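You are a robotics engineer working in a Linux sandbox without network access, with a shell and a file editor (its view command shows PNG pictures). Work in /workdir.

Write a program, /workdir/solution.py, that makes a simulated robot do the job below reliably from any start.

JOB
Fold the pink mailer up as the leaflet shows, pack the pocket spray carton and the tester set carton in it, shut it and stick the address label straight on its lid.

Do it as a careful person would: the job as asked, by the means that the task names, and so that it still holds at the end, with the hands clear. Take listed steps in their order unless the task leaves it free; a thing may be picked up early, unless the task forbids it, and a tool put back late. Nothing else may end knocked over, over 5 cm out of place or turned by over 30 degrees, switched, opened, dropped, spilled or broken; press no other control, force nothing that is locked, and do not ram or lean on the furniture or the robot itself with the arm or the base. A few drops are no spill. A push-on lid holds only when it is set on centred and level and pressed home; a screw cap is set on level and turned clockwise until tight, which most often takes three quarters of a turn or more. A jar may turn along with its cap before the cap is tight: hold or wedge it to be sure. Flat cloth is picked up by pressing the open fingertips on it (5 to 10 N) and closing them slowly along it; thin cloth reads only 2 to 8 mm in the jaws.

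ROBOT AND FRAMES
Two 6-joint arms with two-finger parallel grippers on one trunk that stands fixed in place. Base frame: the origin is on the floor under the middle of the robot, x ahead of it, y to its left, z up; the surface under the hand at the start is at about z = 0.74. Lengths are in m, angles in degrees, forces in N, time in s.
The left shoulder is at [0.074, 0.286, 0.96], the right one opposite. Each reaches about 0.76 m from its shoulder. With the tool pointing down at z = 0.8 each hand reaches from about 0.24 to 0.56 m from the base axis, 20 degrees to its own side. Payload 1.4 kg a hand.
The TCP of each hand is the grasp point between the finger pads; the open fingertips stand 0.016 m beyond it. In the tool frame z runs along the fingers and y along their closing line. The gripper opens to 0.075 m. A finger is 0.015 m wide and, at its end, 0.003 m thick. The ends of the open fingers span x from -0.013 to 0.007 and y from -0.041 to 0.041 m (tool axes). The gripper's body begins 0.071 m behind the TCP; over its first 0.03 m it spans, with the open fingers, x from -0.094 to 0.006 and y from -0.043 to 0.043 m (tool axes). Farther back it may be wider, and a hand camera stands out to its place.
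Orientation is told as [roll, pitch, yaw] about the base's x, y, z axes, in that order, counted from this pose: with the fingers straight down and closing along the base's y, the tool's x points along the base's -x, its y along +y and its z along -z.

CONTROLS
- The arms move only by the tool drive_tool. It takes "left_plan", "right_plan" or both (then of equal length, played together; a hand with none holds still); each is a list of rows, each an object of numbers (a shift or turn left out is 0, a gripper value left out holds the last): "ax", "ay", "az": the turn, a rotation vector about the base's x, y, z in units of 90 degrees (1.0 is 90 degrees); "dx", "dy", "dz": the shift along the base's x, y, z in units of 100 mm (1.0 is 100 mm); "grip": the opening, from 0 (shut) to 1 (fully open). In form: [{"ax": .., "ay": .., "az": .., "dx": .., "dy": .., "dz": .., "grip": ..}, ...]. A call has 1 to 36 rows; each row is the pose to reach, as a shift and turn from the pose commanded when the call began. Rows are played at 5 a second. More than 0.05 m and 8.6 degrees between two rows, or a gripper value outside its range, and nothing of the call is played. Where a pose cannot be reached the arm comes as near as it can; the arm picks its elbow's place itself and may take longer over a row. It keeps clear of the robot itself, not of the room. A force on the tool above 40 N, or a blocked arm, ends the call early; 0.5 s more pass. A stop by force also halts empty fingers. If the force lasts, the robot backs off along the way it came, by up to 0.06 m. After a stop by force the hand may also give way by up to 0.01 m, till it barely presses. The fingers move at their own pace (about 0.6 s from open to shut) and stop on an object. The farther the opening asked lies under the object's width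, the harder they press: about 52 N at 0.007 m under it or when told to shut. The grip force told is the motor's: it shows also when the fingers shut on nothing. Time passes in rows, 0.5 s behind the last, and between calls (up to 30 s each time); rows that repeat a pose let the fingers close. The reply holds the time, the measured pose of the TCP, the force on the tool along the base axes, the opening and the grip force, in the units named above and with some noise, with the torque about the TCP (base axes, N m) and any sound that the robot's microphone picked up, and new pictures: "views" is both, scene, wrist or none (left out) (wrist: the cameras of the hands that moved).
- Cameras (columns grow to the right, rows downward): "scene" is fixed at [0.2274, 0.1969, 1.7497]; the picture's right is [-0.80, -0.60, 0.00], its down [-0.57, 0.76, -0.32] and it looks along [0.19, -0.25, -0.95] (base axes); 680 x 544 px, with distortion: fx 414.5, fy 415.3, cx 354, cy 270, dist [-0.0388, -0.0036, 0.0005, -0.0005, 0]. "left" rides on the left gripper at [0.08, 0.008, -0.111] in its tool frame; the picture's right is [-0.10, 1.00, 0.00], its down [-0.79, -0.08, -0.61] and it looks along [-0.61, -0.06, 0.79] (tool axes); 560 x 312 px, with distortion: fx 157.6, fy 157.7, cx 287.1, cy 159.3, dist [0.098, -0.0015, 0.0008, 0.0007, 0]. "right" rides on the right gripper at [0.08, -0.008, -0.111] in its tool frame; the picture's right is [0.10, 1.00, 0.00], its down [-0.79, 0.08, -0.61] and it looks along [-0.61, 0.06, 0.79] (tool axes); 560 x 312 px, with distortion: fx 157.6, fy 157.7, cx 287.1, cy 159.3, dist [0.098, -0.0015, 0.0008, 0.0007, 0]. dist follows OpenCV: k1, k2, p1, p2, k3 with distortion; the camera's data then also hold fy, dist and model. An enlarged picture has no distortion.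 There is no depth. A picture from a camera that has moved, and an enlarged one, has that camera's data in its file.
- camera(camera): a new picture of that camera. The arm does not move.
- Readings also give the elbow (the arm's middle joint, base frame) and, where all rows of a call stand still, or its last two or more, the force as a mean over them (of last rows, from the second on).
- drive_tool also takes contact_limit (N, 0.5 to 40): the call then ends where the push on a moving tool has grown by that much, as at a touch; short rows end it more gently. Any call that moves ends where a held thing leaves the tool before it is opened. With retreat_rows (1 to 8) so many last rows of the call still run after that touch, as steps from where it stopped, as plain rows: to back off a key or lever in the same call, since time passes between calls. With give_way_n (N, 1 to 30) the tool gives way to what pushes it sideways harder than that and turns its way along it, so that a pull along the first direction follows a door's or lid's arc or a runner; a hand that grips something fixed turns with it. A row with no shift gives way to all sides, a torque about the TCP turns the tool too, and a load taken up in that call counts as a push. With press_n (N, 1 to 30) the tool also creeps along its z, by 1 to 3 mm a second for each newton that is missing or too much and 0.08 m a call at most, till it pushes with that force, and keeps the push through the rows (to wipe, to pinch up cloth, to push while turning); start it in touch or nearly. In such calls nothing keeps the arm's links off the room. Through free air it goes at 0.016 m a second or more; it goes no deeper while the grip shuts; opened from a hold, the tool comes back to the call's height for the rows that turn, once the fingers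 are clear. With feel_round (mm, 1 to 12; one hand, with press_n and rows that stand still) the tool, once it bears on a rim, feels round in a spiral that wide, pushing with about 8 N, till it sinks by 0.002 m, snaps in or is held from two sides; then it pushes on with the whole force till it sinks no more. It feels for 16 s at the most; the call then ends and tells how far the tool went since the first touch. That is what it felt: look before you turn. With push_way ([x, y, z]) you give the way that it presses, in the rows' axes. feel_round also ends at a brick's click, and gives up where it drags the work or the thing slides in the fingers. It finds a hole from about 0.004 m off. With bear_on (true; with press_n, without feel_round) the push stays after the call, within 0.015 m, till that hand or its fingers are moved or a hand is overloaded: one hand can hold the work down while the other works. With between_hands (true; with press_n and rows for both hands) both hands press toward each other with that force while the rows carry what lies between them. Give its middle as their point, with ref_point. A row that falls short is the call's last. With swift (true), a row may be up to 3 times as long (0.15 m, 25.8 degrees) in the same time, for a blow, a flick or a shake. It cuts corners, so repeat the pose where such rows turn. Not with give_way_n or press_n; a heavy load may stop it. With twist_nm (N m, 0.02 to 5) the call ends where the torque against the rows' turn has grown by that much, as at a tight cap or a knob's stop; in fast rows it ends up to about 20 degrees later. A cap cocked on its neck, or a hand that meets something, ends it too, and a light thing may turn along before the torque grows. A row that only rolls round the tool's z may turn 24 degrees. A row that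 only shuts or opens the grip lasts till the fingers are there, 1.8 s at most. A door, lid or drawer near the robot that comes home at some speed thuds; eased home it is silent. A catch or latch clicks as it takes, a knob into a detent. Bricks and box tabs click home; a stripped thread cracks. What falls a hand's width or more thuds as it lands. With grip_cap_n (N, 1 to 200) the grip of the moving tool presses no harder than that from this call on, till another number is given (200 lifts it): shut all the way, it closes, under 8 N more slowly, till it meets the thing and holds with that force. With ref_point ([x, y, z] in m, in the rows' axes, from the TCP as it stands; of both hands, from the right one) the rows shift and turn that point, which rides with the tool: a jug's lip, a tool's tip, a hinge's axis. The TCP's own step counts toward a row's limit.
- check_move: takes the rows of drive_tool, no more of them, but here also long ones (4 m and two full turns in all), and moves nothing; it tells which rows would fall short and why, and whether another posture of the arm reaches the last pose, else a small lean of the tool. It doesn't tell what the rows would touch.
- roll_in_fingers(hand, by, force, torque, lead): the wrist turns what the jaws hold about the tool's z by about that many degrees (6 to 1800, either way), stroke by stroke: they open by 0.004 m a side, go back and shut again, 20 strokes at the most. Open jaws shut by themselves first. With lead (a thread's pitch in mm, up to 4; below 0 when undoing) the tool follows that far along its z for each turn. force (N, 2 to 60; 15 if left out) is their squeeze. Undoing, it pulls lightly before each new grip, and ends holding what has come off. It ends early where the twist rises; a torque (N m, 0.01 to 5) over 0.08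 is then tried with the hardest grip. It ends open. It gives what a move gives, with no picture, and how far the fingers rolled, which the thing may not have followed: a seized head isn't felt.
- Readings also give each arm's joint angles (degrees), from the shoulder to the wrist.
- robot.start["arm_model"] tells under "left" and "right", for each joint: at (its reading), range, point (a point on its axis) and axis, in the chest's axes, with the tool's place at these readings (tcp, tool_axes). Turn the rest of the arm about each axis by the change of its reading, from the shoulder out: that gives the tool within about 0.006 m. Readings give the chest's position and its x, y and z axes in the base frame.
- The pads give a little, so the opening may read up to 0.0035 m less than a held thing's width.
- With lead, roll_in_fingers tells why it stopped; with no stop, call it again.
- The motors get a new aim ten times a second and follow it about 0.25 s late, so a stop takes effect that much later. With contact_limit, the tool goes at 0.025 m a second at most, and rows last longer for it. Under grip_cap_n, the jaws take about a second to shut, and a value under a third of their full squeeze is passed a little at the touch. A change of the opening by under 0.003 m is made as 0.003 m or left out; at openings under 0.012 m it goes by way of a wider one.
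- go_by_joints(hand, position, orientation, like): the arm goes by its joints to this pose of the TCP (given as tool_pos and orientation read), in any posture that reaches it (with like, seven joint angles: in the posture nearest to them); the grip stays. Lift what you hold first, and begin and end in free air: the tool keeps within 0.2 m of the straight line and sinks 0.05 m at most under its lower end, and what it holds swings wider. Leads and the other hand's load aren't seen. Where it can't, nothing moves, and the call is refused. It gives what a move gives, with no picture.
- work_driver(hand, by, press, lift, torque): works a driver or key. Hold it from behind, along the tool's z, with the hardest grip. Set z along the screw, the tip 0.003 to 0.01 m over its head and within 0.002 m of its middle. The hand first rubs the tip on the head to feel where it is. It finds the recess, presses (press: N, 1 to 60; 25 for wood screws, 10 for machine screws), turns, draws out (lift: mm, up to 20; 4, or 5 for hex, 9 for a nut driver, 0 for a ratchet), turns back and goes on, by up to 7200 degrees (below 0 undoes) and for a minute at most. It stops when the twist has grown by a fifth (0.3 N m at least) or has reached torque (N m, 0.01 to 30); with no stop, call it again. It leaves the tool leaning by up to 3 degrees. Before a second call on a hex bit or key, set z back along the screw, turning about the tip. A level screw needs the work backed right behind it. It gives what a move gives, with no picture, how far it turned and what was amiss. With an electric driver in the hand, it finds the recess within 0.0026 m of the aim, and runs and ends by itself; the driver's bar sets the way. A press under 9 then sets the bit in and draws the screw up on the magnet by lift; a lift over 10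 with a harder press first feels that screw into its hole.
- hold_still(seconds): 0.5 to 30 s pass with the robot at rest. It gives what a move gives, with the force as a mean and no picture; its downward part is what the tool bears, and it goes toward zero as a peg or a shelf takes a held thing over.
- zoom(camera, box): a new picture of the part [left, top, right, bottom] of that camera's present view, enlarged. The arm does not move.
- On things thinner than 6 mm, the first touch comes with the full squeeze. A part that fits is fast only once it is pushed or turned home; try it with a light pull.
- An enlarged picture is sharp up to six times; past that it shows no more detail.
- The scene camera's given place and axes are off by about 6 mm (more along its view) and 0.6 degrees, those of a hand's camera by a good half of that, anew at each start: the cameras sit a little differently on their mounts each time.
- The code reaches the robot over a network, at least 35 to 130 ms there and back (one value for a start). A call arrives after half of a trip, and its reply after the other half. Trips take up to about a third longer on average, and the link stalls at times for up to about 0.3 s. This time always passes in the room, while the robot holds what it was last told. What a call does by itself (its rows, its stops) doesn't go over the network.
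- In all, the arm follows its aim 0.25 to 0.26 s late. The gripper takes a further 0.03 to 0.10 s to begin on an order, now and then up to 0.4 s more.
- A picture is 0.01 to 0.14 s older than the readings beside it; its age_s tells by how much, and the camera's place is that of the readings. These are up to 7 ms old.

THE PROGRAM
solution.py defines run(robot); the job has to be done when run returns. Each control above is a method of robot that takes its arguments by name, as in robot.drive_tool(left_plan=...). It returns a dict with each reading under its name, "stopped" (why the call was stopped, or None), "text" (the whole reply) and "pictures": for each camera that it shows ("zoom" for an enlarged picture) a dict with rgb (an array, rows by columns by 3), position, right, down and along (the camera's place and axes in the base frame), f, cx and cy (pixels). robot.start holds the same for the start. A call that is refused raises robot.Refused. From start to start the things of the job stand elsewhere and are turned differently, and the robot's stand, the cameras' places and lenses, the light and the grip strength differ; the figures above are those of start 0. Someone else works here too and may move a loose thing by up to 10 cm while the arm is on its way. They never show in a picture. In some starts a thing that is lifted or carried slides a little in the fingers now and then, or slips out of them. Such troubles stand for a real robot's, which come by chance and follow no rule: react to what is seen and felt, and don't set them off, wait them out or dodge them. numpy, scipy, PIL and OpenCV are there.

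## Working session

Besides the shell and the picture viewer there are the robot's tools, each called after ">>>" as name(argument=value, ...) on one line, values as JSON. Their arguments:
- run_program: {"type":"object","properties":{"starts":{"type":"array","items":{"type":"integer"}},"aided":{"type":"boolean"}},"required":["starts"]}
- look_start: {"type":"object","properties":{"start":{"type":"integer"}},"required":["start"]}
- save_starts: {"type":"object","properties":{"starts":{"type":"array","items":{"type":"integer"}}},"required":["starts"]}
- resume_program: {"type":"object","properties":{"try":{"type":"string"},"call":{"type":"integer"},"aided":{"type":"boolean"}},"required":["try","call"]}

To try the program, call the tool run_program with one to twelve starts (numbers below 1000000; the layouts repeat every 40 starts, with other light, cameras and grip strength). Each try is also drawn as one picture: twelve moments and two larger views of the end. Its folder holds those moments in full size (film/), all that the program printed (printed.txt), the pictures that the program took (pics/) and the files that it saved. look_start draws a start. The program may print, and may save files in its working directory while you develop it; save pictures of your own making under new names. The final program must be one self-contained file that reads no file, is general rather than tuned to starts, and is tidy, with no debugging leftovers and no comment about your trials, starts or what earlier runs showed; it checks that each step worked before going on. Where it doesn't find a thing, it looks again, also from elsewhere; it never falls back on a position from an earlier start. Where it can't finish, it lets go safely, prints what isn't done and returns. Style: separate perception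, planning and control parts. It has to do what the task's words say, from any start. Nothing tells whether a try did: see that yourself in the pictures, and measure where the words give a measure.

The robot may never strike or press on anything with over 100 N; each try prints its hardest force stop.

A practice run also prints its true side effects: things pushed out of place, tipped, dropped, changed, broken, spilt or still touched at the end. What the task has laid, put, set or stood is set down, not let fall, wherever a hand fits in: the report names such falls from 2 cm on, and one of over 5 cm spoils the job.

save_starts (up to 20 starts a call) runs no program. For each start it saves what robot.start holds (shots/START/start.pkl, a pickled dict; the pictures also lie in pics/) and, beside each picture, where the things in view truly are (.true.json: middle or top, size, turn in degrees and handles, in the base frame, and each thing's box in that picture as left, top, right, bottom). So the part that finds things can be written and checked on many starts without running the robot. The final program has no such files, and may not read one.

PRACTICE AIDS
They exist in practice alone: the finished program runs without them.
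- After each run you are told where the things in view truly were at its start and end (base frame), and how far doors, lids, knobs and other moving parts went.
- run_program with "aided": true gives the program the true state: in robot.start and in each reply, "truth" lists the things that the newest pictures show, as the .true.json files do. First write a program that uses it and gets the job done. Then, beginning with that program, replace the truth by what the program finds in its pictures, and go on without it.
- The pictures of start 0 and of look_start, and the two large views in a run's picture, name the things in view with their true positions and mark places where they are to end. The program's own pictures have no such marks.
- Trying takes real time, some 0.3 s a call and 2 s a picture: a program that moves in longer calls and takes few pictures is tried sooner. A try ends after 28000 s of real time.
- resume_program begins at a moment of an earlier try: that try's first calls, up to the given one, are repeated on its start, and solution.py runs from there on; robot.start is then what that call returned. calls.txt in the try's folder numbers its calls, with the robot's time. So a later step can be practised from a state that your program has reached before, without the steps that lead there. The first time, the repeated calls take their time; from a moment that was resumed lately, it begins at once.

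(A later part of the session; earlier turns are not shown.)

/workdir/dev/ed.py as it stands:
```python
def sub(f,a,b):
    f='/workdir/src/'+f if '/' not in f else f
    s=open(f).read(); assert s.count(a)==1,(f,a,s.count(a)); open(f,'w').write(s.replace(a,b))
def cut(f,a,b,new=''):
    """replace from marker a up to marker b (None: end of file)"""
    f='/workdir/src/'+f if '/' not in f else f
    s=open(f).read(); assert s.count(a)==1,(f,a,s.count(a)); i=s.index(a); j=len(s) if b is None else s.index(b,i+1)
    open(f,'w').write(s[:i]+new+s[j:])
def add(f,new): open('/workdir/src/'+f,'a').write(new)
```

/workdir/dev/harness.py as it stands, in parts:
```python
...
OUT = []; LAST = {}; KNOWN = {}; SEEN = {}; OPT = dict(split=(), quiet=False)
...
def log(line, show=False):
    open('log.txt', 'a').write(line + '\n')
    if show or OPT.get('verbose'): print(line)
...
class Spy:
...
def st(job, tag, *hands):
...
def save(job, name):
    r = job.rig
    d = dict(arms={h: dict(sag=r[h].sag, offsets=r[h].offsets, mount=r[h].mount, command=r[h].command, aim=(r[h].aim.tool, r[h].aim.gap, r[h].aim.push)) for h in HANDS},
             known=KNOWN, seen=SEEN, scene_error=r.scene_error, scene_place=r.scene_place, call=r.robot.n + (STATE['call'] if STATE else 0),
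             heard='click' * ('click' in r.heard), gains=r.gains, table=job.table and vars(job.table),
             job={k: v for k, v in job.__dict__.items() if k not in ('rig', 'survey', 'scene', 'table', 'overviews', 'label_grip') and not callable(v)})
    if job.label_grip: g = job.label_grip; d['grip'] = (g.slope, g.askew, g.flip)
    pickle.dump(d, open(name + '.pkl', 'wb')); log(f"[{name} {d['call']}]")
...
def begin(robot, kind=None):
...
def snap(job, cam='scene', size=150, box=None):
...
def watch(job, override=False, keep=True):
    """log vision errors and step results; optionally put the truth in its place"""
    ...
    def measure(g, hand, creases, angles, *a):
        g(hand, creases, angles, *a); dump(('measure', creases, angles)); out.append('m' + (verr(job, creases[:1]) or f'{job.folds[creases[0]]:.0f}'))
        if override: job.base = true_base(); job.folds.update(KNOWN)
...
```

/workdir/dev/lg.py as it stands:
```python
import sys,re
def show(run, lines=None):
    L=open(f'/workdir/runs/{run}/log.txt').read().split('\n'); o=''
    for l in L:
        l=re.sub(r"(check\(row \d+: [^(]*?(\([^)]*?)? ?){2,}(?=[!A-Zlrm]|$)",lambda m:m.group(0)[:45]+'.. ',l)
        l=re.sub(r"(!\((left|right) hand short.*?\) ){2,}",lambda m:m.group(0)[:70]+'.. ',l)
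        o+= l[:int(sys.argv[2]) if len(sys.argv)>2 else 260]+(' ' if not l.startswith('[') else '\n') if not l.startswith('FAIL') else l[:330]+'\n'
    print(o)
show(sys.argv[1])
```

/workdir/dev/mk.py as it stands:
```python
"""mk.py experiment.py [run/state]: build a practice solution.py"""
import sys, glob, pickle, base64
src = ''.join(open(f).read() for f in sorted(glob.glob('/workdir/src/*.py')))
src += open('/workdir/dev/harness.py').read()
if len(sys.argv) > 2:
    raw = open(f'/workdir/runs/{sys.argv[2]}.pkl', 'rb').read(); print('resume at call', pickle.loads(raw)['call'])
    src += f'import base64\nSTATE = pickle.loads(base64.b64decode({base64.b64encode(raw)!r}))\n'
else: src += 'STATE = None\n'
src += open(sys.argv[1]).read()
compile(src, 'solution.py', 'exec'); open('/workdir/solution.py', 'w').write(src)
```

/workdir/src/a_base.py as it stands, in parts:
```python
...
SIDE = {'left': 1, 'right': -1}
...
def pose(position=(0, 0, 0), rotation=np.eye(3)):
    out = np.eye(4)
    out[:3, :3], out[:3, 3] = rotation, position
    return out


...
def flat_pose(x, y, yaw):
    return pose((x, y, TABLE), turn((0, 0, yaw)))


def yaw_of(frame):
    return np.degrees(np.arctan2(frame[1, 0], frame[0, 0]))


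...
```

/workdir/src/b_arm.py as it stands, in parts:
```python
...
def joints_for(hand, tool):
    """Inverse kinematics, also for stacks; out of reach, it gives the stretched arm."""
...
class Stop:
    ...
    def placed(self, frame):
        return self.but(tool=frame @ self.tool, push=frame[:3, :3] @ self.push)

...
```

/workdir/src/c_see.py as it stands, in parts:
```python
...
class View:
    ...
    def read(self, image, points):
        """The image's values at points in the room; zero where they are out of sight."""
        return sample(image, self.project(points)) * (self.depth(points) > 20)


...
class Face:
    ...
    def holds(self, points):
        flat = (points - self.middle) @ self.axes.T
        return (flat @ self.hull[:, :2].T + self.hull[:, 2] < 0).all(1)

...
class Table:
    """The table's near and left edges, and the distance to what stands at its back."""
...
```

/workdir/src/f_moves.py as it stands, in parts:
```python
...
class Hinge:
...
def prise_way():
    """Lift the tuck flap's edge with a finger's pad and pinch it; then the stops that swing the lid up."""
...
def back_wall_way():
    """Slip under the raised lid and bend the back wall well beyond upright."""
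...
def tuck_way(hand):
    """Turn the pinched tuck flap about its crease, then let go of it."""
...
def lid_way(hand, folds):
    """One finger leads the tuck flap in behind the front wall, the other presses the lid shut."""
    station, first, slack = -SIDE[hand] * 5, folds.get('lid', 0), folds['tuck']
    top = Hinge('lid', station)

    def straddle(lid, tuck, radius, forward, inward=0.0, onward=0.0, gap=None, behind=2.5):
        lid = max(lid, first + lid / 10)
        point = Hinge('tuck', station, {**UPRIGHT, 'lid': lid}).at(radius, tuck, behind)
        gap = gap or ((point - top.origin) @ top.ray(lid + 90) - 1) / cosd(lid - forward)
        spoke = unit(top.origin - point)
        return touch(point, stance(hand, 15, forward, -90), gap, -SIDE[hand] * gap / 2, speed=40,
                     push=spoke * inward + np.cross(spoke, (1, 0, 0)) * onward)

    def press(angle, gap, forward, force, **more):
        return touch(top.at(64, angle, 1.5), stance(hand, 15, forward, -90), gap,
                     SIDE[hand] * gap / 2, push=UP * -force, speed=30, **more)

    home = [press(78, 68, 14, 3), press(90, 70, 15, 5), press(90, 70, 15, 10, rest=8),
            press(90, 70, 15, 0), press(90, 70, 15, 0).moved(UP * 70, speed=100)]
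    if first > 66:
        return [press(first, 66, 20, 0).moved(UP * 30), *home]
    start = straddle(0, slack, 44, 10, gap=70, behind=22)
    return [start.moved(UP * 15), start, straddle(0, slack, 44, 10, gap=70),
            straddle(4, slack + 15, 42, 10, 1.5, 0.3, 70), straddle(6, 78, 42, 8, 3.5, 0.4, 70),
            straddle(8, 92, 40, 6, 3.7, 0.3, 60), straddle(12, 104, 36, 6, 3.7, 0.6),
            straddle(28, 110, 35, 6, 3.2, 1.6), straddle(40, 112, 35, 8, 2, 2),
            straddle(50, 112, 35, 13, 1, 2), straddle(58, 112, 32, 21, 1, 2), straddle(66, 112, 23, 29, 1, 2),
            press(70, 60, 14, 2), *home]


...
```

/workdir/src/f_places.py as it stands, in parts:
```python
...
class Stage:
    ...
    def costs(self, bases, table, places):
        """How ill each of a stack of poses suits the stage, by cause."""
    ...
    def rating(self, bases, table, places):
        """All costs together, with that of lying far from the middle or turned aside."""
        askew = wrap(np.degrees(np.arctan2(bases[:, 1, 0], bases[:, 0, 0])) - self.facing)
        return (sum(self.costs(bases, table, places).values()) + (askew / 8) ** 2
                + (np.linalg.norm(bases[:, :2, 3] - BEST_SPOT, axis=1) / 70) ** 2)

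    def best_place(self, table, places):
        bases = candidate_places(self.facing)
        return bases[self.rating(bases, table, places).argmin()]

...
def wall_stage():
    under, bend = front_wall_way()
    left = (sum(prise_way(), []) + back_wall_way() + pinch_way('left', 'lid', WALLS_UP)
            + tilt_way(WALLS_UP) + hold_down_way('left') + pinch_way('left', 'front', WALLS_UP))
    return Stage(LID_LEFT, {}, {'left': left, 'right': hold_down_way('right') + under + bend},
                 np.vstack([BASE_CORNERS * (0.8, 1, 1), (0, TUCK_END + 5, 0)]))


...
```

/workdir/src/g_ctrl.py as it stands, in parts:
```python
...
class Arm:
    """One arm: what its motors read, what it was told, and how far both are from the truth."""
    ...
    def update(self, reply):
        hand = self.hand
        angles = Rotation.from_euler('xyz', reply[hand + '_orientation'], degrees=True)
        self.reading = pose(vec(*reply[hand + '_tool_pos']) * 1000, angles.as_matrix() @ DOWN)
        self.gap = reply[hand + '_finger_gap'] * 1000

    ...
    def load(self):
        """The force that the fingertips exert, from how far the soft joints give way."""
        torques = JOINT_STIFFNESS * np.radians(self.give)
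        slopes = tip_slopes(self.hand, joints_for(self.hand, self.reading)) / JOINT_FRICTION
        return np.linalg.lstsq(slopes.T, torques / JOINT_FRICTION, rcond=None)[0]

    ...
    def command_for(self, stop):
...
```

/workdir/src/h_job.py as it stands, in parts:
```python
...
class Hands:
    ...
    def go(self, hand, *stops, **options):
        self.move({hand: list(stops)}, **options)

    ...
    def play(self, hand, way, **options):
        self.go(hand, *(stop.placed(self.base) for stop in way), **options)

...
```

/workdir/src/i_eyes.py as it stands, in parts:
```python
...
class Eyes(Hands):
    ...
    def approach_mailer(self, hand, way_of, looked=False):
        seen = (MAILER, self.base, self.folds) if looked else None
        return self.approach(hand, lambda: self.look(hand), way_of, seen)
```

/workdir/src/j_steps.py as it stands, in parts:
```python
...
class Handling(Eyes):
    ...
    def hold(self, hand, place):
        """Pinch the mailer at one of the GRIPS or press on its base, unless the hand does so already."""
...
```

```bash
cd /workdir; cat > dev/x2.py <<'E'
def run(robot):
    job = begin(robot); watch(job); OPT['stop'] = True; OPT['verbose'] = True; hand = 'left'
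    job.hold(hand, 'tuck'); st(job, 'held', hand); snap(job, 'right')
    way = tuck_way(hand)
    for k, s in enumerate(way):
        job.play(hand, [s])
        if k in (3, 6, 9, 12, 13): st(job, f't{k}', hand)
        if k == 9: snap(job, 'right'); snap(job, size=100)
    del job.holds[hand]; job.folds['tuck'] = 42; job.measure([hand], ['tuck'], range(0, 95, 5), 170)
    way = job.approach_mailer(hand, lambda: lid_way(hand, job.folds)); log(' '.join(OUT)); save(job, 'l')
    for k, s in enumerate(way, 1):
        job.go(hand, s, grip_cap_n=10); st(job, f'l{k}', hand)
        if k in (5, 8, 10, 11, 12): snap(job, size=100)
E
python dev/mk.py dev/x2.py 104_start6/s18
```

```text
resume at call 468
```

>>> resume_program(try="104_start6", call=468, aided=true)

```text
start 6: the program ran to its end; ended at 944 s after 99 calls; force stops 0; side effects: none; picture: runs/105_start6/film.png
truly, at the start (base frame, m): pink mailer middle [0.34, 0.003, 0.741], turned -76.0 degrees; pocket spray carton middle [0.274, 0.252, 0.749], turned 51.0 degrees; pink mailer inside top [0.344, 0.004, 0.743], turned -76.0 degrees; tester set carton middle [0.448, 0.224, 0.748], turned 4.0 degrees; address label middle [0.449, -0.347, 0.815], turned -73.0 degrees; pink mailer left wall top middle [0.305, 0.147, 0.741], turned to 0.0 degrees (shut 90.0, open 0.0); pink mailer left inner wall middle [0.297, 0.177, 0.741], turned to 0.0 degrees (shut 90.0, open 0.0); pink mailer left outer wall middle [0.312, 0.116, 0.741], turned to -0.0 degrees (shut 90.0, open 0.0); pink mailer left front ear middle [0.238, 0.087, 0.741], turned to -0.0 degrees (shut 90.0, open 0.0); pink mailer left back ear middle [0.391, 0.125, 0.741], turned to 0.0 degrees (shut 90.0, open 0.0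); pink mailer right front ear middle [0.289, -0.12, 0.741], turned to 0.0 degrees (shut 90.0, open 0.0); pink mailer front wall middle [0.263, -0.017, 0.741], turned to 0.0 degrees (shut 90.0, open 0.0); pink mailer left lid wing middle [0.472, 0.137, 0.741], turned to 0.0 degrees (shut 90.0, open 0.0); pink mailer right outer wall middle [0.368, -0.111, 0.741], turned to 0.0 degrees (shut 90.0, open 0.0); pink mailer back wall middle [0.419, 0.022, 0.741], turned to -0.0 degrees (shut 90.0, open 0.0); pink mailer right wall top middle [0.376, -0.142, 0.741], turned to -0.0 degrees (shut 90.0, open 0.0)
truly, at the end (base frame, m): pink mailer middle [0.358, -0.033, 0.741], turned -90.0 degrees; address label middle [0.449, -0.347, 0.815], turned -73.0 degrees; pink mailer lid middle [0.358, -0.033, 0.798], turned to 91.5 degrees (shut 90.0, open 0.0); pink mailer front wall middle [0.306, -0.033, 0.77], turned to 89.4 degrees (shut 90.0, open 0.0); pink mailer tuck flap middle [0.309, -0.033, 0.769], turned to 88.1 degrees (shut 90.0, open 0.0); pink mailer left wall top middle [0.358, 0.051, 0.8], turned to 84.8 degrees (shut 90.0, open 0.0); pink mailer left lid wing middle [0.358, 0.04, 0.776], turned to 101.2 degrees (shut 90.0, open 0.0); pink mailer right wall top middle [0.358, -0.117, 0.8], turned to 94.1 degrees (shut 90.0, open 0.0); pink mailer left inner wall middle [0.358, 0.048, 0.772], turned to 94.4 degrees (shut 90.0, open 0.0); pink mailer right lid wing middle [0.358, -0.107, 0.776], turned to 98.1 degrees (shut 90.0, open 0.0); pink mailer left outer wall middle [0.358, 0.054, 0.771], turned to 89.5 degrees (shut 90.0, open 0.0); pink mailer right inner wall middle [0.358, -0.114, 0.771], turned to 85.2 degrees (shut 90.0, open 0.0); pink mailer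 back wall middle [0.408, -0.033, 0.771], turned to 91.0 degrees (shut 90.0, open 0.0); pink mailer right outer wall middle [0.358, -0.12, 0.771], turned to 89.6 degrees (shut 90.0, open 0.0); label feeder middle [0.49, -0.335, 0.777], turned -73.0 degrees
truly, parts that move: pink mailer left wall top turns from 90 (shut) to 0 (open) degrees: 0 at the start, -0.1 to 99.2 on the way, 84.8 at the end; pink mailer left inner wall turns from 90 (shut) to 0 (open) degrees: 0 at the start, 0 to 108.8 on the way, 94.4 at the end; pink mailer left outer wall turns from 90 (shut) to 0 (open) degrees: -0 at the start, -0 to 90.1 on the way, 89.5 at the end; pink mailer left front ear turns from 90 (shut) to 0 (open) degrees: -0 at the start, -0 to 89.6 on the way, 89.4 at the end; pink mailer left back ear turns from 90 (shut) to 0 (open) degrees: 0 at the start, -0.8 to 147 on the way, 89.4 at the end; pink mailer right front ear turns from 90 (shut) to 0 (open) degrees: 0 at the start, 0 to 89.5 on the way, 89.4 at the end; pink mailer front wall turns from 90 (shut) to 0 (open) degrees: 0 at the start, 0 to 90.5 on the way, 89.4 at the end; pink mailer left lid wing turns from 90 (shut) to 0 (open) degrees: 0 at the start, 0 to 170.8 on the way, 101.2 at the end
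held: l[-38 56 170] lag[-1 1 -1] F[0 0 -5] g2 box[1 6 0]y-0 
t3: l[-38 42 169] lag[0 4 -2] F[1 2 -4] g2 box[0 5 0]y-1 L=7 T=21
t6: l[-38 50 167] lag[0 2 -3] F[1 2 -4] g2 box[2 9 1]y-1t1 L=4 T=52
t9: l[-35 74 165] lag[-3 1 -8] F[1 3 -4] g2 box[5 31 1]y-1t1 T=69
t12: l[-38 45 166] lag[0 -1 0] F[0 -1 0] g36 box[1 21 0]y1 T=39
t13: l[-68 3 198] lag[0 1 1] F[1 1 0] g36 box[1 21 0]y1 L=2
m<-2,-1,-0 T38/39> l<-1,-3,-0 w-110/101 w+107/98>
[l 510]
l1: l[-6 62 206] lag[0 1 5] F[-1 0 0] g70 box[1 3 0]y0 
l2: l[-6 52 197] lag[0 -1 0] F[-1 -1 -1] g70 box[1 3 0]y0 L=4 T=42
l3: l[-6 44 185] lag[-1 0 2] F[-1 0 -1] g70 box[1 3 0]y0 L=7 T=55
l4: l[-7 39 173] lag[0 -2 -2] F[0 1 -4] g70 box[1 3 0]y0 L=9 T=71
l5: l[-6 33 158] lag[0 -3 0] F[0 1 -4] g61 box[1 3 0]y0 T=93
l6: l[-6 23 145] lag[0 -6 1] F[0 0 -3] g43 box[1 3 0]y0 L=13 T=111
l7: l[-6 3 125] lag[0 -4 1] F[0 0 -3] g35 box[1 5 0]y0 L=28 T=115
l8: l[-5 -7 112] lag[-1 -3 -3] F[-1 0 -4] g36 box[1 5 0]y0 L=39
l9: l[-5 -20 97] lag[-1 3 0] F[-1 1 -3] g40 box[1 5 0]y0 L=56 T=102
l10: l[-5 -22 89] lag[-2 0 -1] F[-1 0 -2] g37 box[1 7 0]y0 L=62 T=106
l11: l[-5 -28 83] lag[-2 -2 2] F[-1 -1 -1] g28 box[0 5 0]y1 L=69 T=115
l12: l[-7 -38 75] lag[4 2 2] F[0 0 -2] g60 box[-1 6 0]y1 L=74 T=102
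l13: l[-5 -42 65] lag[2 -1 3] F[0 0 -2] g68 box[-1 6 0]y1 L=82 T=97
l14: l[-5 -44 53] lag[2 -1 0] F[0 0 -5] g71 box[-1 7 0]y1 L=92 T=88
l15: l[-4 -43 53] lag[1 -2 0] F[0 0 -10] g71 box[-1 7 0]y1 
l16: l[-6 -44 52] lag[3 -1 1] F[0 0 0] g71 box[-1 7 0]y1 
l17: l[-6 -47 118] lag[3 2 5] F[0 0 2] g71 box[-1 7 0]y1
```

View /workdir/runs/105_start6/snaps.png

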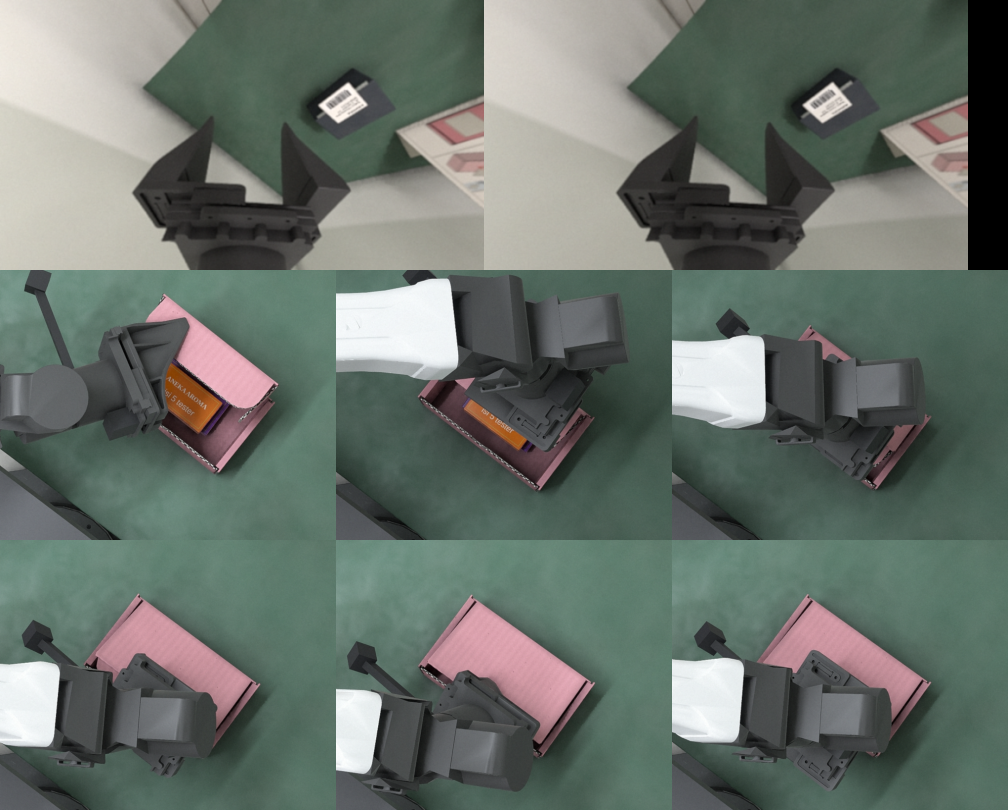

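```bash
cd /workdir; cat > /tmp/e.py <<'E'
exec(open('/workdir/dev/ed.py').read())
sub('f_moves.py', """            straddle(28, 110, 35, 6, 3.2, 1.6), straddle(40, 112, 35, 8, 2, 2),
            straddle(50, 112, 35, 13, 1, 2), straddle(58, 112, 32, 21, 1, 2), straddle(66, 112, 23, 29, 1, 2),
""", """            straddle(28, 112, 37, 6, 3.2, 1.6), straddle(40, 118, 39, 8, 2.4, 1.6),
            straddle(50, 120, 41, 13, 1.6, 1.4), straddle(58, 120, 38, 21, 1.4, 1.6), straddle(66, 118, 26, 29, 1, 2),
""")
sub('f_moves.py', "gap, -SIDE[hand] * gap / 2, speed=40,\n                     push=spoke", "gap, -SIDE[hand] * gap / 2, speed=30,\n                     push=spoke")
E
python /tmp/e.py
cat > dev/x2.py <<'E'
def run(robot):
    job = begin(robot); watch(job); OPT['stop'] = True; OPT['verbose'] = True; hand = 'left'
    job.base = job.base @ pose((0, -3, 0))
    way = [s.placed(job.base) for s in lid_way(hand, job.folds)][1:]
    job.go(hand, *way[:7], grip_cap_n=10); st(job, 'l7', hand)
    for k, s in enumerate(way[7:13], 8):
        job.go(hand, s, grip_cap_n=10); st(job, f'l{k}', hand)
    job.go(hand, *way[13:]); st(job, 'end', hand)
E
python dev/mk.py dev/x2.py 105_start6/l
```

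```text
resume at call 510
```

>>> resume_program(try="105_start6", call=510, aided=true)

```text
start 6: the program ran to its end; ended at 939 s after 27 calls; force stops 0; side effects: none; picture: runs/106_start6/film.png
truly, at the start (base frame, m): pink mailer middle [0.34, 0.003, 0.741], turned -76.0 degrees; pocket spray carton middle [0.274, 0.252, 0.749], turned 51.0 degrees; pink mailer inside top [0.344, 0.004, 0.743], turned -76.0 degrees; tester set carton middle [0.448, 0.224, 0.748], turned 4.0 degrees; address label middle [0.449, -0.347, 0.815], turned -73.0 degrees; pink mailer left wall top middle [0.305, 0.147, 0.741], turned to 0.0 degrees (shut 90.0, open 0.0); pink mailer left inner wall middle [0.297, 0.177, 0.741], turned to 0.0 degrees (shut 90.0, open 0.0); pink mailer left outer wall middle [0.312, 0.116, 0.741], turned to -0.0 degrees (shut 90.0, open 0.0); pink mailer left front ear middle [0.238, 0.087, 0.741], turned to -0.0 degrees (shut 90.0, open 0.0); pink mailer left back ear middle [0.391, 0.125, 0.741], turned to 0.0 degrees (shut 90.0, open 0.0); pink mailer right front ear middle [0.289, -0.12, 0.741], turned to 0.0 degrees (shut 90.0, open 0.0); pink mailer front wall middle [0.263, -0.017, 0.741], turned to 0.0 degrees (shut 90.0, open 0.0); pink mailer left lid wing middle [0.472, 0.137, 0.741], turned to 0.0 degrees (shut 90.0, open 0.0); pink mailer right outer wall middle [0.368, -0.111, 0.741], turned to 0.0 degrees (shut 90.0, open 0.0); pink mailer back wall middle [0.419, 0.022, 0.741], turned to -0.0 degrees (shut 90.0, open 0.0); pink mailer right wall top middle [0.376, -0.142, 0.741], turned to -0.0 degrees (shut 90.0, open 0.0)
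truly, at the end (base frame, m): pink mailer middle [0.352, -0.033, 0.741], turned -89.0 degrees; address label middle [0.449, -0.347, 0.815], turned -73.0 degrees; pink mailer lid middle [0.352, -0.033, 0.798], turned to 91.3 degrees (shut 90.0, open 0.0); pink mailer front wall middle [0.3, -0.034, 0.77], turned to 89.2 degrees (shut 90.0, open 0.0); pink mailer tuck flap middle [0.303, -0.034, 0.769], turned to 88.2 degrees (shut 90.0, open 0.0); pink mailer left wall top middle [0.351, 0.052, 0.8], turned to 84.9 degrees (shut 90.0, open 0.0); pink mailer left lid wing middle [0.351, 0.04, 0.776], turned to 101.2 degrees (shut 90.0, open 0.0); pink mailer right wall top middle [0.353, -0.117, 0.8], turned to 94.3 degrees (shut 90.0, open 0.0); pink mailer left inner wall middle [0.351, 0.048, 0.772], turned to 94.4 degrees (shut 90.0, open 0.0); pink mailer right lid wing middle [0.353, -0.107, 0.776], turned to 98.1 degrees (shut 90.0, open 0.0); pink mailer left outer wall middle [0.351, 0.054, 0.771], turned to 89.5 degrees (shut 90.0, open 0.0); pink mailer back wall middle [0.402, -0.032, 0.771], turned to 91.2 degrees (shut 90.0, open 0.0); pink mailer right inner wall middle [0.353, -0.114, 0.771], turned to 85.0 degrees (shut 90.0, open 0.0); pink mailer right outer wall middle [0.353, -0.12, 0.771], turned to 89.6 degrees (shut 90.0, open 0.0); label feeder middle [0.49, -0.335, 0.777], turned -73.0 degrees
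truly, parts that move: pink mailer left wall top turns from 90 (shut) to 0 (open) degrees: 0 at the start, 0 to 84.9 on the way, 84.9 at the end; pink mailer left inner wall turns from 90 (shut) to 0 (open) degrees: 0 at the start, 0 to 94.4 on the way, 94.4 at the end; pink mailer left outer wall turns from 90 (shut) to 0 (open) degrees: -0 at the start, -0 to 89.6 on the way, 89.5 at the end; pink mailer left front ear turns from 90 (shut) to 0 (open) degrees: -0 at the start, -0 to 89.4 on the way, 89.4 at the end; pink mailer left back ear turns from 90 (shut) to 0 (open) degrees: 0 at the start, 0 to 0 on the way, 0 at the end; pink mailer right front ear turns from 90 (shut) to 0 (open) degrees: 0 at the start, 0 to 0 on the way, 0 at the end; pink mailer front wall turns from 90 (shut) to 0 (open) degrees: 0 at the start, 0 to 89.6 on the way, 89.2 at the end; pink mailer left lid wing turns from 90 (shut) to 0 (open) degrees: 0 at the start, 0 to 101.5 on the way, 101.2 at the end
l7: l[-7 3 118] lag[2 -4 6] F[0 0 -1] g37 box[1 9 0]y-1 L=34 T=115
l8: l[-6 -3 109] lag[0 -5 -5] F[0 1 -4] g40 box[1 11 0]y-1 L=41 T=113
l9: l[-5 -8 95] lag[-1 -3 -6] F[0 1 -4] g43 box[1 11 0]y-1 L=52 T=112
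l10: l[-6 -12 84] lag[-1 -5 -1] F[-1 0 -1] g42 box[1 11 0]y0 L=62
l11: l[-6 -22 81] lag[-1 -5 1] F[-1 -1 0] g33 box[0 7 0]y1 L=68 T=115
l12: l[-7 -33 78] lag[4 -3 -1] F[1 0 -3] g60 box[0 6 0]y1 T=104
l13: l[-5 -39 65] lag[2 -4 2] F[0 -1 -2] g68 box[0 6 0]y1 L=80 T=98
end: l[-6 -46 119] lag[3 0 4] F[0 0 1] g71 box[-1 4 0]y2 L=91 T=88
```

```bash
cd /workdir; python dev/lg.py 092_start4 420 | head -12; cat runs/092_start4/checks.txt 2>/dev/null | grep -i "short" | cut -c1-260 | head -8; python dev/lg.py 092_start5 500 | tail -8; grep -i "short" runs/092_start5/checks.txt | cut -c1-200 | sort | uniq -c | sort -rn | head -5; sed -n 1,112p src/b_arm.py
```

```text
calibrate  lay_out_blank(447,-130,-12) la<-1,-9,0> sp<-1,0,1> te<0,0,1> la<-1,-9,0>  calibrate  [s3 87]
FAIL raise_back_wall: the back wall does not stand r<-4,-4,-0> l<-1,0,0> !(left hand short: row 11 (row 11: joint 4 at its end (1 is at the sho.. m<0,1,0 B24/22> B=22 L=14
raise_back_wall CLEAR@127(the back wall does not stand) r<-4,-0,-0> l<-1,2,1> m<-1,0,0 B84/79> B=79 L=6 [s4 162]
raise_front_wall l<3,-2,-0> r<-4,0,-0> m<-1,1,0 B80/64 F83/81> B=64 F=81 [s5 200]
bring l front(405,15,-90) check(row 20: joint 4 at its end (1 is at the  0.011) !(left hand short: row 30 (row 30: joint 4 at its end (1 is at the shoul) l<12,-7,0> MOVED l<1,1,0> B=66 F=89 [s6 226]
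fold_ear r front r<-1,-0,-1 F76/89> m<-2,-1,-0 F72/89 fe+80/92> fe+=92 [s7 238]
fold_ear r back l<-4,-3,-0 fe+80/92> r<-1,-1,-0 fe+80/92> m<-1,-1,-0 F72/81 fe+80/92 be+90/86> B=82 be+=86 F=81 L=10 [s8 261]
FAIL roll_side_wall r: a side wall does not stay up r<-1,-1,-0 F72/81 fe+80/92> m<0,-0,0 fe+80/89 o+50/49 i+50/70> B=78 fe+=89 i+=70 L=12 o+=49 t+=36
FAIL roll_side_wall r: a side wall does not stay up CLEAR@282(a side wall does not stay up) l<-3,-4,0 fe+80/89 i+50/70> r<-1,-2,-0 fe+80/89 i+50/70> m<-1,12,-0 B89/76 fe+80/89 o+50/52 t+50/20 i+50/76> i+=76 o+=52 t+=20
FAIL roll_side_wall r: a side wall does not stay up CLEAR@316(a side wall does not stay up) l<-3,10,-0 B87/78 fe+80/89 t+50/20 i+50/76> r<-0,11,-0 B93/81 F73/81 fe+80/89 t+50/20 i+50/76> m<-0,10,-0 B88/76 fe+80/89 o+50/52 t+50/16 i+50/76> t+=16
GAVE UP in step 9: a side wall does not stay up END t=652 B77 be+86 be--1 F81 fe--1 i+76 i--0 L8 o+52 o-0 t+16 t--0 T0 sp(-273,-128,-43)z9 te(-254,149,90)z8 la(327,-151,22)z75 {'name': 'address label', 'centre': [0.23, -0.312, 0.815], 'size': [0.06, 0.08, 0.0], 'yaw': -67.0, 'tilt': 0, 'foot_top_z': [0.815, 0.816]}  
left hand would fall short: row 20, 21, 22, 23, 24, 25, 26, 27 (row 20: joint 4 at its end (1 is at the shoulder); short by 0.011 m and 0.0 degrees; another posture of the arm reaches the last pose)
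left hand would fall short: row 20, 21, 22, 23, 24, 25, 26 (row 20: joint 4 at its end (1 is at the shoulder); short by 0.011 m and 0.0 degrees; another posture of the arm reaches the last pose)
left hand would fall short: row 21, 22, 23, 24, 25, 26, 27, 28 (row 21: joint 4 at its end (1 is at the shoulder); short by 0.011 m and 1.0 degrees; another posture of the arm reaches the last pose)
left hand would fall short: row 21, 22, 23, 24, 25, 26 (row 21: joint 4 at its end (1 is at the shoulder); short by 0.011 m and 1.0 degrees; another posture of the arm reaches the last pose)
left hand would fall short: row 24, 25, 26, 27, 28, 29, 30, 31 (row 24: joint 4 at its end (1 is at the shoulder); short by 0.024 m and 1.0 degrees; another posture of the arm reaches the last pose)
left hand would fall short: row 24, 25, 26, 27, 28, 29 (row 24: joint 4 at its end (1 is at the shoulder); short by 0.012 m and 0.0 degrees; another posture of the arm reaches the last pose)
fold_ear l back l<-2,0,-1 F71/89> m<-2,0,-1 F72/89 be-90/93> be-=93 fe-=88 [s13 350]
roll_side_wall l l<-2,0,-1 F72/89> m<-6,2,0 F72/90 o-90/90> be-=89 F=90 fe-=89 i-=98 L=0 o-=90 t-=82 [s14 371]
lock_side_wall l l<-4,0,0 F72/90> !(heard: click) B=89 i-=86 t-=94 [s15 380]
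FAIL pack spray: a hand was stopped on its way l<-3,0,0> check(row 7: BO 0.024) check(row 8: .. BO 0.008) check(row 9: BO 0.024) check(row 11: the a.. rm would meet the robot's b 0.018) check(row 9: BO 0.021) check(row 10: the a.. rm would meet the robot's b 0.02) !(left hand short: row 8 (row 8: BOdy; sh) 
FAIL pack spray: a hand was stopped on its way CLEAR@400(a hand was stopped on its way) l<-3,0,0> check(row 7: BO 0.024) check(row 8: .. BO 0.01) check(row 9: BO 0.024) check(row 11: the a.. rm would meet the robot's b 0.018) check(row 9: BO 0.021) check(row 11: the a.. rm would meet the robot's b 0.021) !(left hand short: row 8
FAIL pack spray: a hand was stopped on its way CLEAR@422(a hand was stopped on its way) l<-3,-0,0> check(row 7: BO 0.026) check(row 8: .. BO 0.012) check(row 9: BO 0.026) check(row 11: the a.. rm would meet the robot's b 0.019) check(row 8: BO 0.004) check(row 11: the a.. rm would meet the robot's b 0.021) !(left hand short: row
FAIL pack spray: a hand was stopped on its way CLEAR@444(a hand was stopped on its way) l<-3,0,0> check(row 7: BO 0.024) check(row 8: .. BO 0.01) check(row 9: BO 0.024) check(row 11: the a.. rm would meet the robot's b 0.018) check(row 9: BO 0.02) check(row 11: the a.. rm would meet the robot's b 0.021) !(left hand short: row 8 
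GAVE UP in step 16: a hand was stopped on its way END t=774 i-86 L0 T0 sp(-250,-162,-179)z9 te(-242,114,-34)z8 la(295,-49,-1)z75 {'name': 'address label', 'centre': [0.356, -0.237, 0.815], 'size': [0.06, 0.08, 0.0], 'yaw': -92.0, 'tilt': 0, 'foot_top_z': [0.815, 0.816]}  
      3 left hand would fall short: row 9, 10 (row 9: the arm would meet the robot's body; short by 0.024 m and 4.0 degrees; no clear posture reaches the last pose from here; it does with the tool turned by [
      3 left hand would fall short: row 7, 8 (row 7: the arm would meet the robot's body; short by 0.024 m and 4.0 degrees; no clear posture reaches the last pose from here; it does with the tool turned by [-
      3 left hand would fall short: row 11, 12, 13, 14 (row 11: the arm would meet the robot's body; short by 0.021 m and 0.0 degrees; no clear posture reaches the last pose from here; it does with the tool t
      3 left hand would fall short: row 11, 12 (row 11: the arm would meet the robot's body; short by 0.018 m and 4.0 degrees; no clear posture reaches the last pose from here; it does with the tool turned by
      2 left hand would fall short: row 9, 10, 11, 12 (row 9: the arm would meet the robot's body; short by 0.021 m and 0.0 degrees; no clear posture reaches the last pose from here; it does with the tool tur


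# ============================================================== the robot's shape

FULL_GAP = 75.0
TIP = vec(1, 0, 16)
WRIST = vec(-44, 0, -166)
SHOULDER = vec(60, 300, 960)
UPPER_ARM, FOREARM, WRIST_LINK, ELBOW_BEND = 264.0, 252.2, 74.0, 13.76
JOINT_RANGE = np.array([[-148, 173], [-88, 118], [2, 175], [-88, 88], [2, 178], [-118, 118]])
UP = vec(0, 0, 1)


def arm_places(hand, joints):
    """Forward kinematics, also for stacks: the elbow, the forearm's end and the tool's pose."""
    s = SIDE[hand]
    swing, lift, elbow, pitch, side, roll = np.moveaxis(np.asarray(joints, float)[..., None], -2, 0)
    out = cosd(swing) * (1, 0, 0) - s * sind(swing) * (0, 1, 0)
    fore, bend = lift + elbow - ELBOW_BEND, lift + elbow + pitch
    link = out * sind(bend) + UP * cosd(bend)
    knee = SHOULDER * (1, s, 1) + out * (20 + UPPER_ARM * sind(lift)) + UP * UPPER_ARM * cosd(lift)
    end = knee + FOREARM * (out * sind(fore) + UP * cosd(fore))
    z = link * sind(side) + s * cosd(side) * np.cross(UP, out)
    x = out * cosd(bend) - UP * sind(bend)
    x = x * cosd(roll) - s * sind(roll) * np.cross(z, x)
    tool = np.zeros(x.shape[:-1] + (4, 4))
    tool[..., :3, :3] = np.stack([x, np.cross(z, x), z], -1)
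    tool[..., :3, 3], tool[..., 3, 3] = end + link * WRIST_LINK - tool[..., :3, :3] @ WRIST, 1
    return knee, end, tool


def tool_pose(hand, joints):
    return arm_places(hand, joints)[2]


def joints_for(hand, tool):
    """Inverse kinematics, also for stacks; out of reach, it gives the stretched arm."""
    s = SIDE[hand]
    wrist = apply(tool, WRIST) - SHOULDER * (1, s, 1)
    out = wrist * (1, 1, 0) / np.hypot(wrist[..., :1], wrist[..., 1:2])
    z = tool[..., :3, 2]
    bend = np.degrees(np.arctan2(dot(z, out), z[..., 2])) % 360
    far = dot(wrist, out) - 20 - WRIST_LINK * sind(bend)
    high = wrist[..., 2] - WRIST_LINK * cosd(bend)
    spread = (far ** 2 + high ** 2 - UPPER_ARM ** 2 - FOREARM ** 2) / (2 * UPPER_ARM * FOREARM)
    knee = np.arccos(np.clip(spread, -1, 1))
    lift = np.degrees(np.arctan2(far, high)
                      - np.arctan2(FOREARM * np.sin(knee), UPPER_ARM + FOREARM * np.cos(knee)))
    elbow = np.degrees(knee) + ELBOW_BEND
    x = out * cosd(bend)[..., None] - UP * sind(bend)[..., None]
    side = np.arccos(np.clip(s * dot(z, np.cross(UP, out)), -1, 1))
    roll = np.arctan2(dot(tool[..., :3, 0], np.cross(z, x)), dot(tool[..., :3, 0], x))
    return np.stack([-s * np.degrees(np.arctan2(out[..., 1], out[..., 0])), lift, elbow,
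                     bend - lift - elbow, np.degrees(side), -s * np.degrees(roll)], -1)


def joint_room(hand, tool):
    """Degrees left before the first joint meets its end, or the arm is stretched."""
    joints = joints_for(hand, tool)
    ends = np.minimum(joints - JOINT_RANGE[:, 0], JOINT_RANGE[:, 1] - joints).min(-1)
    return np.minimum(ends, joints[..., 2] - ELBOW_BEND - 8)


def pointing(way, camera):
    """Tool axes with the fingers along `way` and the hand's camera on the side of `camera`."""
    z = unit(way)
    x = unit(np.asarray(camera, float) - z * (z @ camera))
    return np.stack([x, np.cross(z, x), z], 1)


def lean(hand, inward=0.0, forward=0.0, yaw=0.0):
    """Tool axes with the fingers tilted from straight down towards the middle and ahead."""
    s = SIDE[hand]
    return turn((-s * inward, 0, 0)) @ turn((0, -forward, 0)) @ turn((0, 0, s * yaw)) @ DOWN


def within_reach(hand, tool, room=8):
    """The pose, drawn towards the arm's own place as far as is needed to reach it."""
    way = unit((vec(300, SIDE[hand] * 280, 0) - tool[:3, 3]) * (1, 1, 0))
    options = [pose(way * shift) @ tool for shift in range(0, 300, 10)]
    return next((option for option in options if joint_room(hand, option) >= room), options[-1])


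def tip_at(point, rotation, across=0.0):
    """The tool pose with the fingertips at a point, or the spot `across` from their middle."""
    return pose(point - rotation @ (TIP + (0, across, 0)), rotation)


def tip_slopes(hand, joints):
    """How the fingertips move with each joint, in metres per radian."""
    tips = apply(tool_pose(hand, joints + np.eye(7, 6) * 0.01), TIP)
    return (tips[:6] - tips[6]).T / np.radians(0.01) / 1000


def within_range(joints, room=3):
    return np.clip(joints, JOINT_RANGE[:, 0] + room, JOINT_RANGE[:, 1] - room)


def nearest_in_range(hand, joints):
    """Joint angles within their range that keep the fingertips in place and turn the tool least."""
    goal, found = tool_pose(hand, joints), within_range(joints)
    for _ in range(6 * (found != joints).any()):
        errors = np.array([np.append(apply(tool, TIP) - apply(goal, TIP), turn_of(tool[:3, :3] @ goal[:3, :3].T) / 5)
                           for tool in tool_pose(hand, found + np.eye(7, 6) * 0.01)])
        slopes = (errors[:6] - errors[6]).T / 0.01
        pushed_out = within_range(found + np.sign(joints - found) * 0.1) == found
        step = np.linalg.solve(slopes.T @ slopes + np.diag(0.01 + 1e6 * pushed_out * (found != joints)),
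                               -slopes.T @ errors[6])
        found = within_range(found + np.clip(step, -10, 10))
    return found
```

```bash
cd /workdir; cat dev/dry.py | head -60; cat dev/env.py dev/lay.py | head -40; sed -n 100,128p runs/092_start4/calls.txt | tr '\n' ';'
```

```text
exec(open('/workdir/dev/state.py').read())
import time, sys
from multiprocessing import Pool
class Dry(Job):
    def __init__(s,base,t,pl): s.base,s.table,s.places,s.folds=base,t,dict(pl),{}; s.o=''; s.dr=[]
    def stand_clear(s): pass
    def check_cartons(s): pass
    def insist(s,f,*a): return f(*a)
    def put_aside(s,name,swept):
        p=plan_parking(s.carton_room(name),name,s.table,s.places,swept); s.places[name]=p
        s.o+=f' {name[:2]}>{P(p)}c{(thing_block(name,p).distance(swept[:,:3])-swept[:,3]).min():.0f}'
    def to(s,stage,mover,col):
        path=s.route(stage,mover)
        if path is not None:
            c=mover.costs(path,s.table,s.places); s.o+=' ~'+','.join(f'{k[:2]}{v[2:].max():.0f}' for k,v in c.items() if v[2:].max()>8)
            if not mover.tools:
                p=path; n=0
                while len(p)>2: k=len(plan_drag(p,s.table,s.obstacles())['left']); p=p[k-1:]; n+=1
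                s.o+=f'x{n}'
            s.base=path[-1]
        s.o+=P(s.base)+','.join(f'{k[:2]}{v[0]:.0f}' for k,v in stage.costs(s.base[None],s.table,s.places).items() if v[0]>4)
        s.dr.append((apply(s.base,stage.card[stage.card[:,2]<20,:3]),col))
def one(s):
    d=Dry(*offline(s)); t0=time.time()
    try:
        d.to(wall_stage(),Stage(LID_LEFT, {}, {}, np.array([(0, 41, 0)]) + BASE_CORNERS / 2),(255,0,0)); d.folds=dict(WALLS_UP)
        d.to(side_stage('right'),Stage(-90,d.folds,{'left':pinch_way('left','front',d.folds)[-1:]}),(0,0,255)); d.folds.update(side_folded('right'))
        d.to(side_stage('left'),Stage(-90,d.folds,{'right':pinch_way('right','front',d.folds)[-1:]}),(0,160,0)); d.folds=dict(TRAY)
        d.o+=' E'+','.join(f'{plan_carry(d.carton_room(n),n,d.places[n],packed_place(n,d.base))[0]:.0f}' for n in CARTONS)
        h,g=plan_finish(d.table,d.places['label']); st=lid_stage(h,g); b=st.best_place(d.table,{'label':d.places['label']})
        d.o+=f' {h[0]}L{g.slope},{g.askew},{g.flip}{P(b)}'+','.join(f'{k[:2]}{v[0]:.0f}' for k,v in st.costs(b[None],d.table,{'label':d.places['label']}).items() if v[0]>3)
    except Failure as e: d.o+=' FAIL '+str(e)
    return f'{s:2d}{d.o} {time.time()-t0:.0f}s',chart(d.table,d.places,d.dr)
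with Pool(2) as p: R=p.map(one,[int(a) for a in sys.argv[1:]] or [s for s in range(20) if s!=13],1)
print('\n'.join(r[0] for r in R)); montage([r[1] for r in R if r[1] is not None],1320)
import glob
exec(''.join(open(f).read() for f in sorted(glob.glob('/workdir/src/*.py'))))
np.set_printoptions(precision=1, suppress=True, linewidth=220)
exec(open('/workdir/dev/env.py').read())
import json
def layout(s):
    out = {}
    for f in glob.glob(f'/workdir/shots/{s}/pics/*.true.json'):
        t = json.load(open(f)); t = t['things'] if isinstance(t, dict) else t
        for x in t: out[x['name']] = x
    return out
100 161.7 s check_move;101 165.0 s drive_tool;102 172.3 s drive_tool;103 175.6 s drive_tool;104 177.3 s drive_tool;105 179.5 s drive_tool;106 181.8 s drive_tool;107 183.9 s drive_tool;108 186.6 s drive_tool;109 189.3 s drive_tool;110 189.4 s zoom;111 190.4 s drive_tool;112 191.9 s drive_tool;113 193.3 s drive_tool;114 194.4 s drive_tool;115 195.6 s drive_tool;116 197.4 s drive_tool;117 197.8 s check_move;118 202.6 s drive_tool;119 203.6 s drive_tool;120 203.9 s check_move;121 207.6 s drive_tool;122 207.7 s camera;123 207.8 s zoom;124 208.1 s check_move;125 210.7 s drive_tool;126 210.7 s camera;127 216.8 s camera;128 216.9 s zoom;
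```

```bash
cd /workdir; cat dev/state.py | head -40; cat > /tmp/a.py <<'E'
exec(open('/workdir/dev/env.py').read())
import pickle
S=pickle.load(open('/workdir/runs/092_start4/s3.pkl','rb'))
base=S['job']['base']; t=Table.__new__(Table); t.__dict__.update(S['table']); pl=S['job']['places']
print({k:v[:2,3] for k,v in pl.items()}, S['arms']['left']['offsets'], S['arms']['left']['sag'])
a=Arm('left'); a.offsets=S['arms']['left']['offsets']; a.sag=S['arms']['left']['sag']
for s in sum(prise_way(),[])[5:]+back_wall_way()[:9]:
    s=s.placed(base); print(joints_for('left',s.tool), joints_for('left',a.command_for(s))[3:5])
st=wall_stage()
for b in [base, st.best_place(t,pl), flat_pose(420,-60,-8), flat_pose(420,0,0)]: print(b[:2,3],yaw_of(b),{k:round(float(v[0]),1) for k,v in st.costs(b[None],t,pl).items()}, st.rating(b[None],t,pl))
E
python /tmp/a.py
```

```text
exec(open('/workdir/dev/off.py').read()); exec(open('/workdir/dev/lay.py').read())
def offline(s):
    """base, table, places of a layout, from a run if there is one"""
    f=sorted(glob.glob(f'/workdir/runs/*_start{s}/found.pkl')+glob.glob(f'/workdir/shots/{s}/found.pkl'))
    if not f:
        class R: start=pickle.load(open(f'/workdir/shots/{s}/start.pkl','rb'))
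        j=Eyes(R); j.base=search(j.overviews[:1],MAILER,range(0,360,6))[0]; j.survey.blank_lies_at(j.base)
        for v in j.overviews: j.survey.add_picture(v,True)
        j.survey.settle(); j.survey.settle(); j.base=j.survey.blank; j.find_things()
        f=[f'/workdir/shots/{s}/found.pkl']; pickle.dump(dict(table=vars(j.table),job=dict(base=j.base,places=j.places)),open(f[0],'wb'))
    d=pickle.load(open(f[0],'rb')); t=Table.__new__(Table); t.__dict__.update(d['table'])
    return d['job']['base'],t,d['job']['places']
def chart(table,places,bases,k=.33):
    im=np.full((int(760*k),int(1000*k),3),255,np.uint8)
    def px(p): p=np.asarray(p); return np.round(np.stack([(500-p[...,1])*k,(860-p[...,0])*k],-1)).astype(np.int32)
    X,Y=np.meshgrid(860-np.arange(im.shape[0])/k,500-np.arange(im.shape[1])/k,indexing='ij'); P=np.stack([X,Y,X*0+TABLE],-1)
    im[table.inset(P)>0]=(200,230,200); im[table.distance(P)<0]=(120,120,120)
    for n,p in places.items():
        b=thing_block(n,p); cv2.fillPoly(im,[px(apply(b.frame,np.array([(-1,-1,0),(1,-1,0),(1,1,0),(-1,1,0)])*b.size/2))],dict(spray=(150,0,255),tester=(255,130,0),label=(0,0,0))[n])
    for pts,col in bases:
        q=px(pts); q=q[(q>=0).all(1)&(q<im.shape[1::-1]).all(1)]; im[q[:,1],q[:,0]]=col
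    return im
def P(b): return f'({b[0,3]:.0f},{b[1,3]:.0f},{yaw_of(b):.0f})'
{'spray': array([251.9, 287.7]), 'tester': array([529.8, 272.8]), 'label': array([ 229.2, -315.8])} [ 0.3  0.5 -0.2 -3.4  1.5 -1.2] [-0.2 -0.4  0.5 -0.2  0.  -0.3]
[21.4 74.1 32.4 72.6 95.9  8.5] [ 74.7 100.3]
[ 19.   71.3  33.4  73.7 103.9   6.2] [ 76.1 108.1]
[ 11.2  72.8  35.7  73.  130.   -2.4] [ 76.3 132.2]
[  6.7  89.1  13.8  88.8 151.4 -13.2] [ 90.9 151.6]
[  7.1  91.   13.8  89.5 157.3 -15.4] [ 91.7 155.8]
[  6.5  92.4  13.8  89.5 157.1 -17. ] [ 91.7 155.7]
[  7.6  89.7  13.8  89.8 157.4 -14.3] [ 92.3 156.6]
[ 11.4  73.3  32.8  76.5 147.   -3. ] [ 80.3 146.4]
[ 16.4  69.2  28.7  78.6 135.9   4.9] [ 82.4 135.4]
[ 22.4  72.   13.8  87.5 125.4  11.6] [ 90.7 125.1]
[ 13.9  69.8  32.7  76.3 140.    1.5] [ 79.5 138.5]
[  7.5  89.7  13.8  88.7 155.4 -13.3] [ 91.2 154. ]
[  7.6  89.7  13.8  88.4 155.4 -13. ] [ 89.8 154. ]
[  2.2  89.7  13.8  99.4 153.8 -25.2] [ 98.4 152.5]
[  2.9  88.8  13.8  90.1 140.9 -16.1] [ 92.4 139.5]
[  4.2  90.9  13.8  84.9 137.3 -13. ] [ 88.2 135.8]
[  7.9  83.   30.4  72.2 137.7  -7.6] [ 75.4 136.3]
[  9.2  79.8  31.5  74.4 145.8  -6.9] [ 77.9 145.2]
[ 11.7  76.2  37.2  69.3 154.   -3.1] [ 72.7 153.5]
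[ 16.4  71.2  49.3  51.2 157.8   9. ] [ 54.4 157.4]
[ 21.4  70.3  54.5  37.1 154.7  19.9] [ 40.1 154.5]
[ 25.5  72.4  50.6  37.9 145.9  22.7] [ 40.4 146.3]
[ 27.3  73.2  48.   39.4 142.5  24. ] [ 41.7 142.6]
[ 448.1 -136.2] -13.010864665337676 {'edge': 0.0, 'back': 31.0, 'trunk': 0.0, 'left': 87.8, 'right': 0.0, 'spray': 0.0, 'tester': 0.0, 'label': 8.5} [133.6]
[ 450. -135.] -8.0 {'edge': 0.0, 'back': 5.6, 'trunk': 0.0, 'left': 0.0, 'right': 0.0, 'spray': 0.0, 'tester': 0.0, 'label': 5.5} [15.8]
[420. -60.] -8.0 {'edge': 0.0, 'back': 91.5, 'trunk': 0.0, 'left': 27.1, 'right': 0.0, 'spray': 0.0, 'tester': 7.4, 'label': 5.1} [132.8]
[420.   0.] 0.0 {'edge': 0.0, 'back': 76.9, 'trunk': 0.0, 'left': 4.9, 'right': 0.0, 'spray': 0.0, 'tester': 14.0, 'label': 0.0} [95.9]
```

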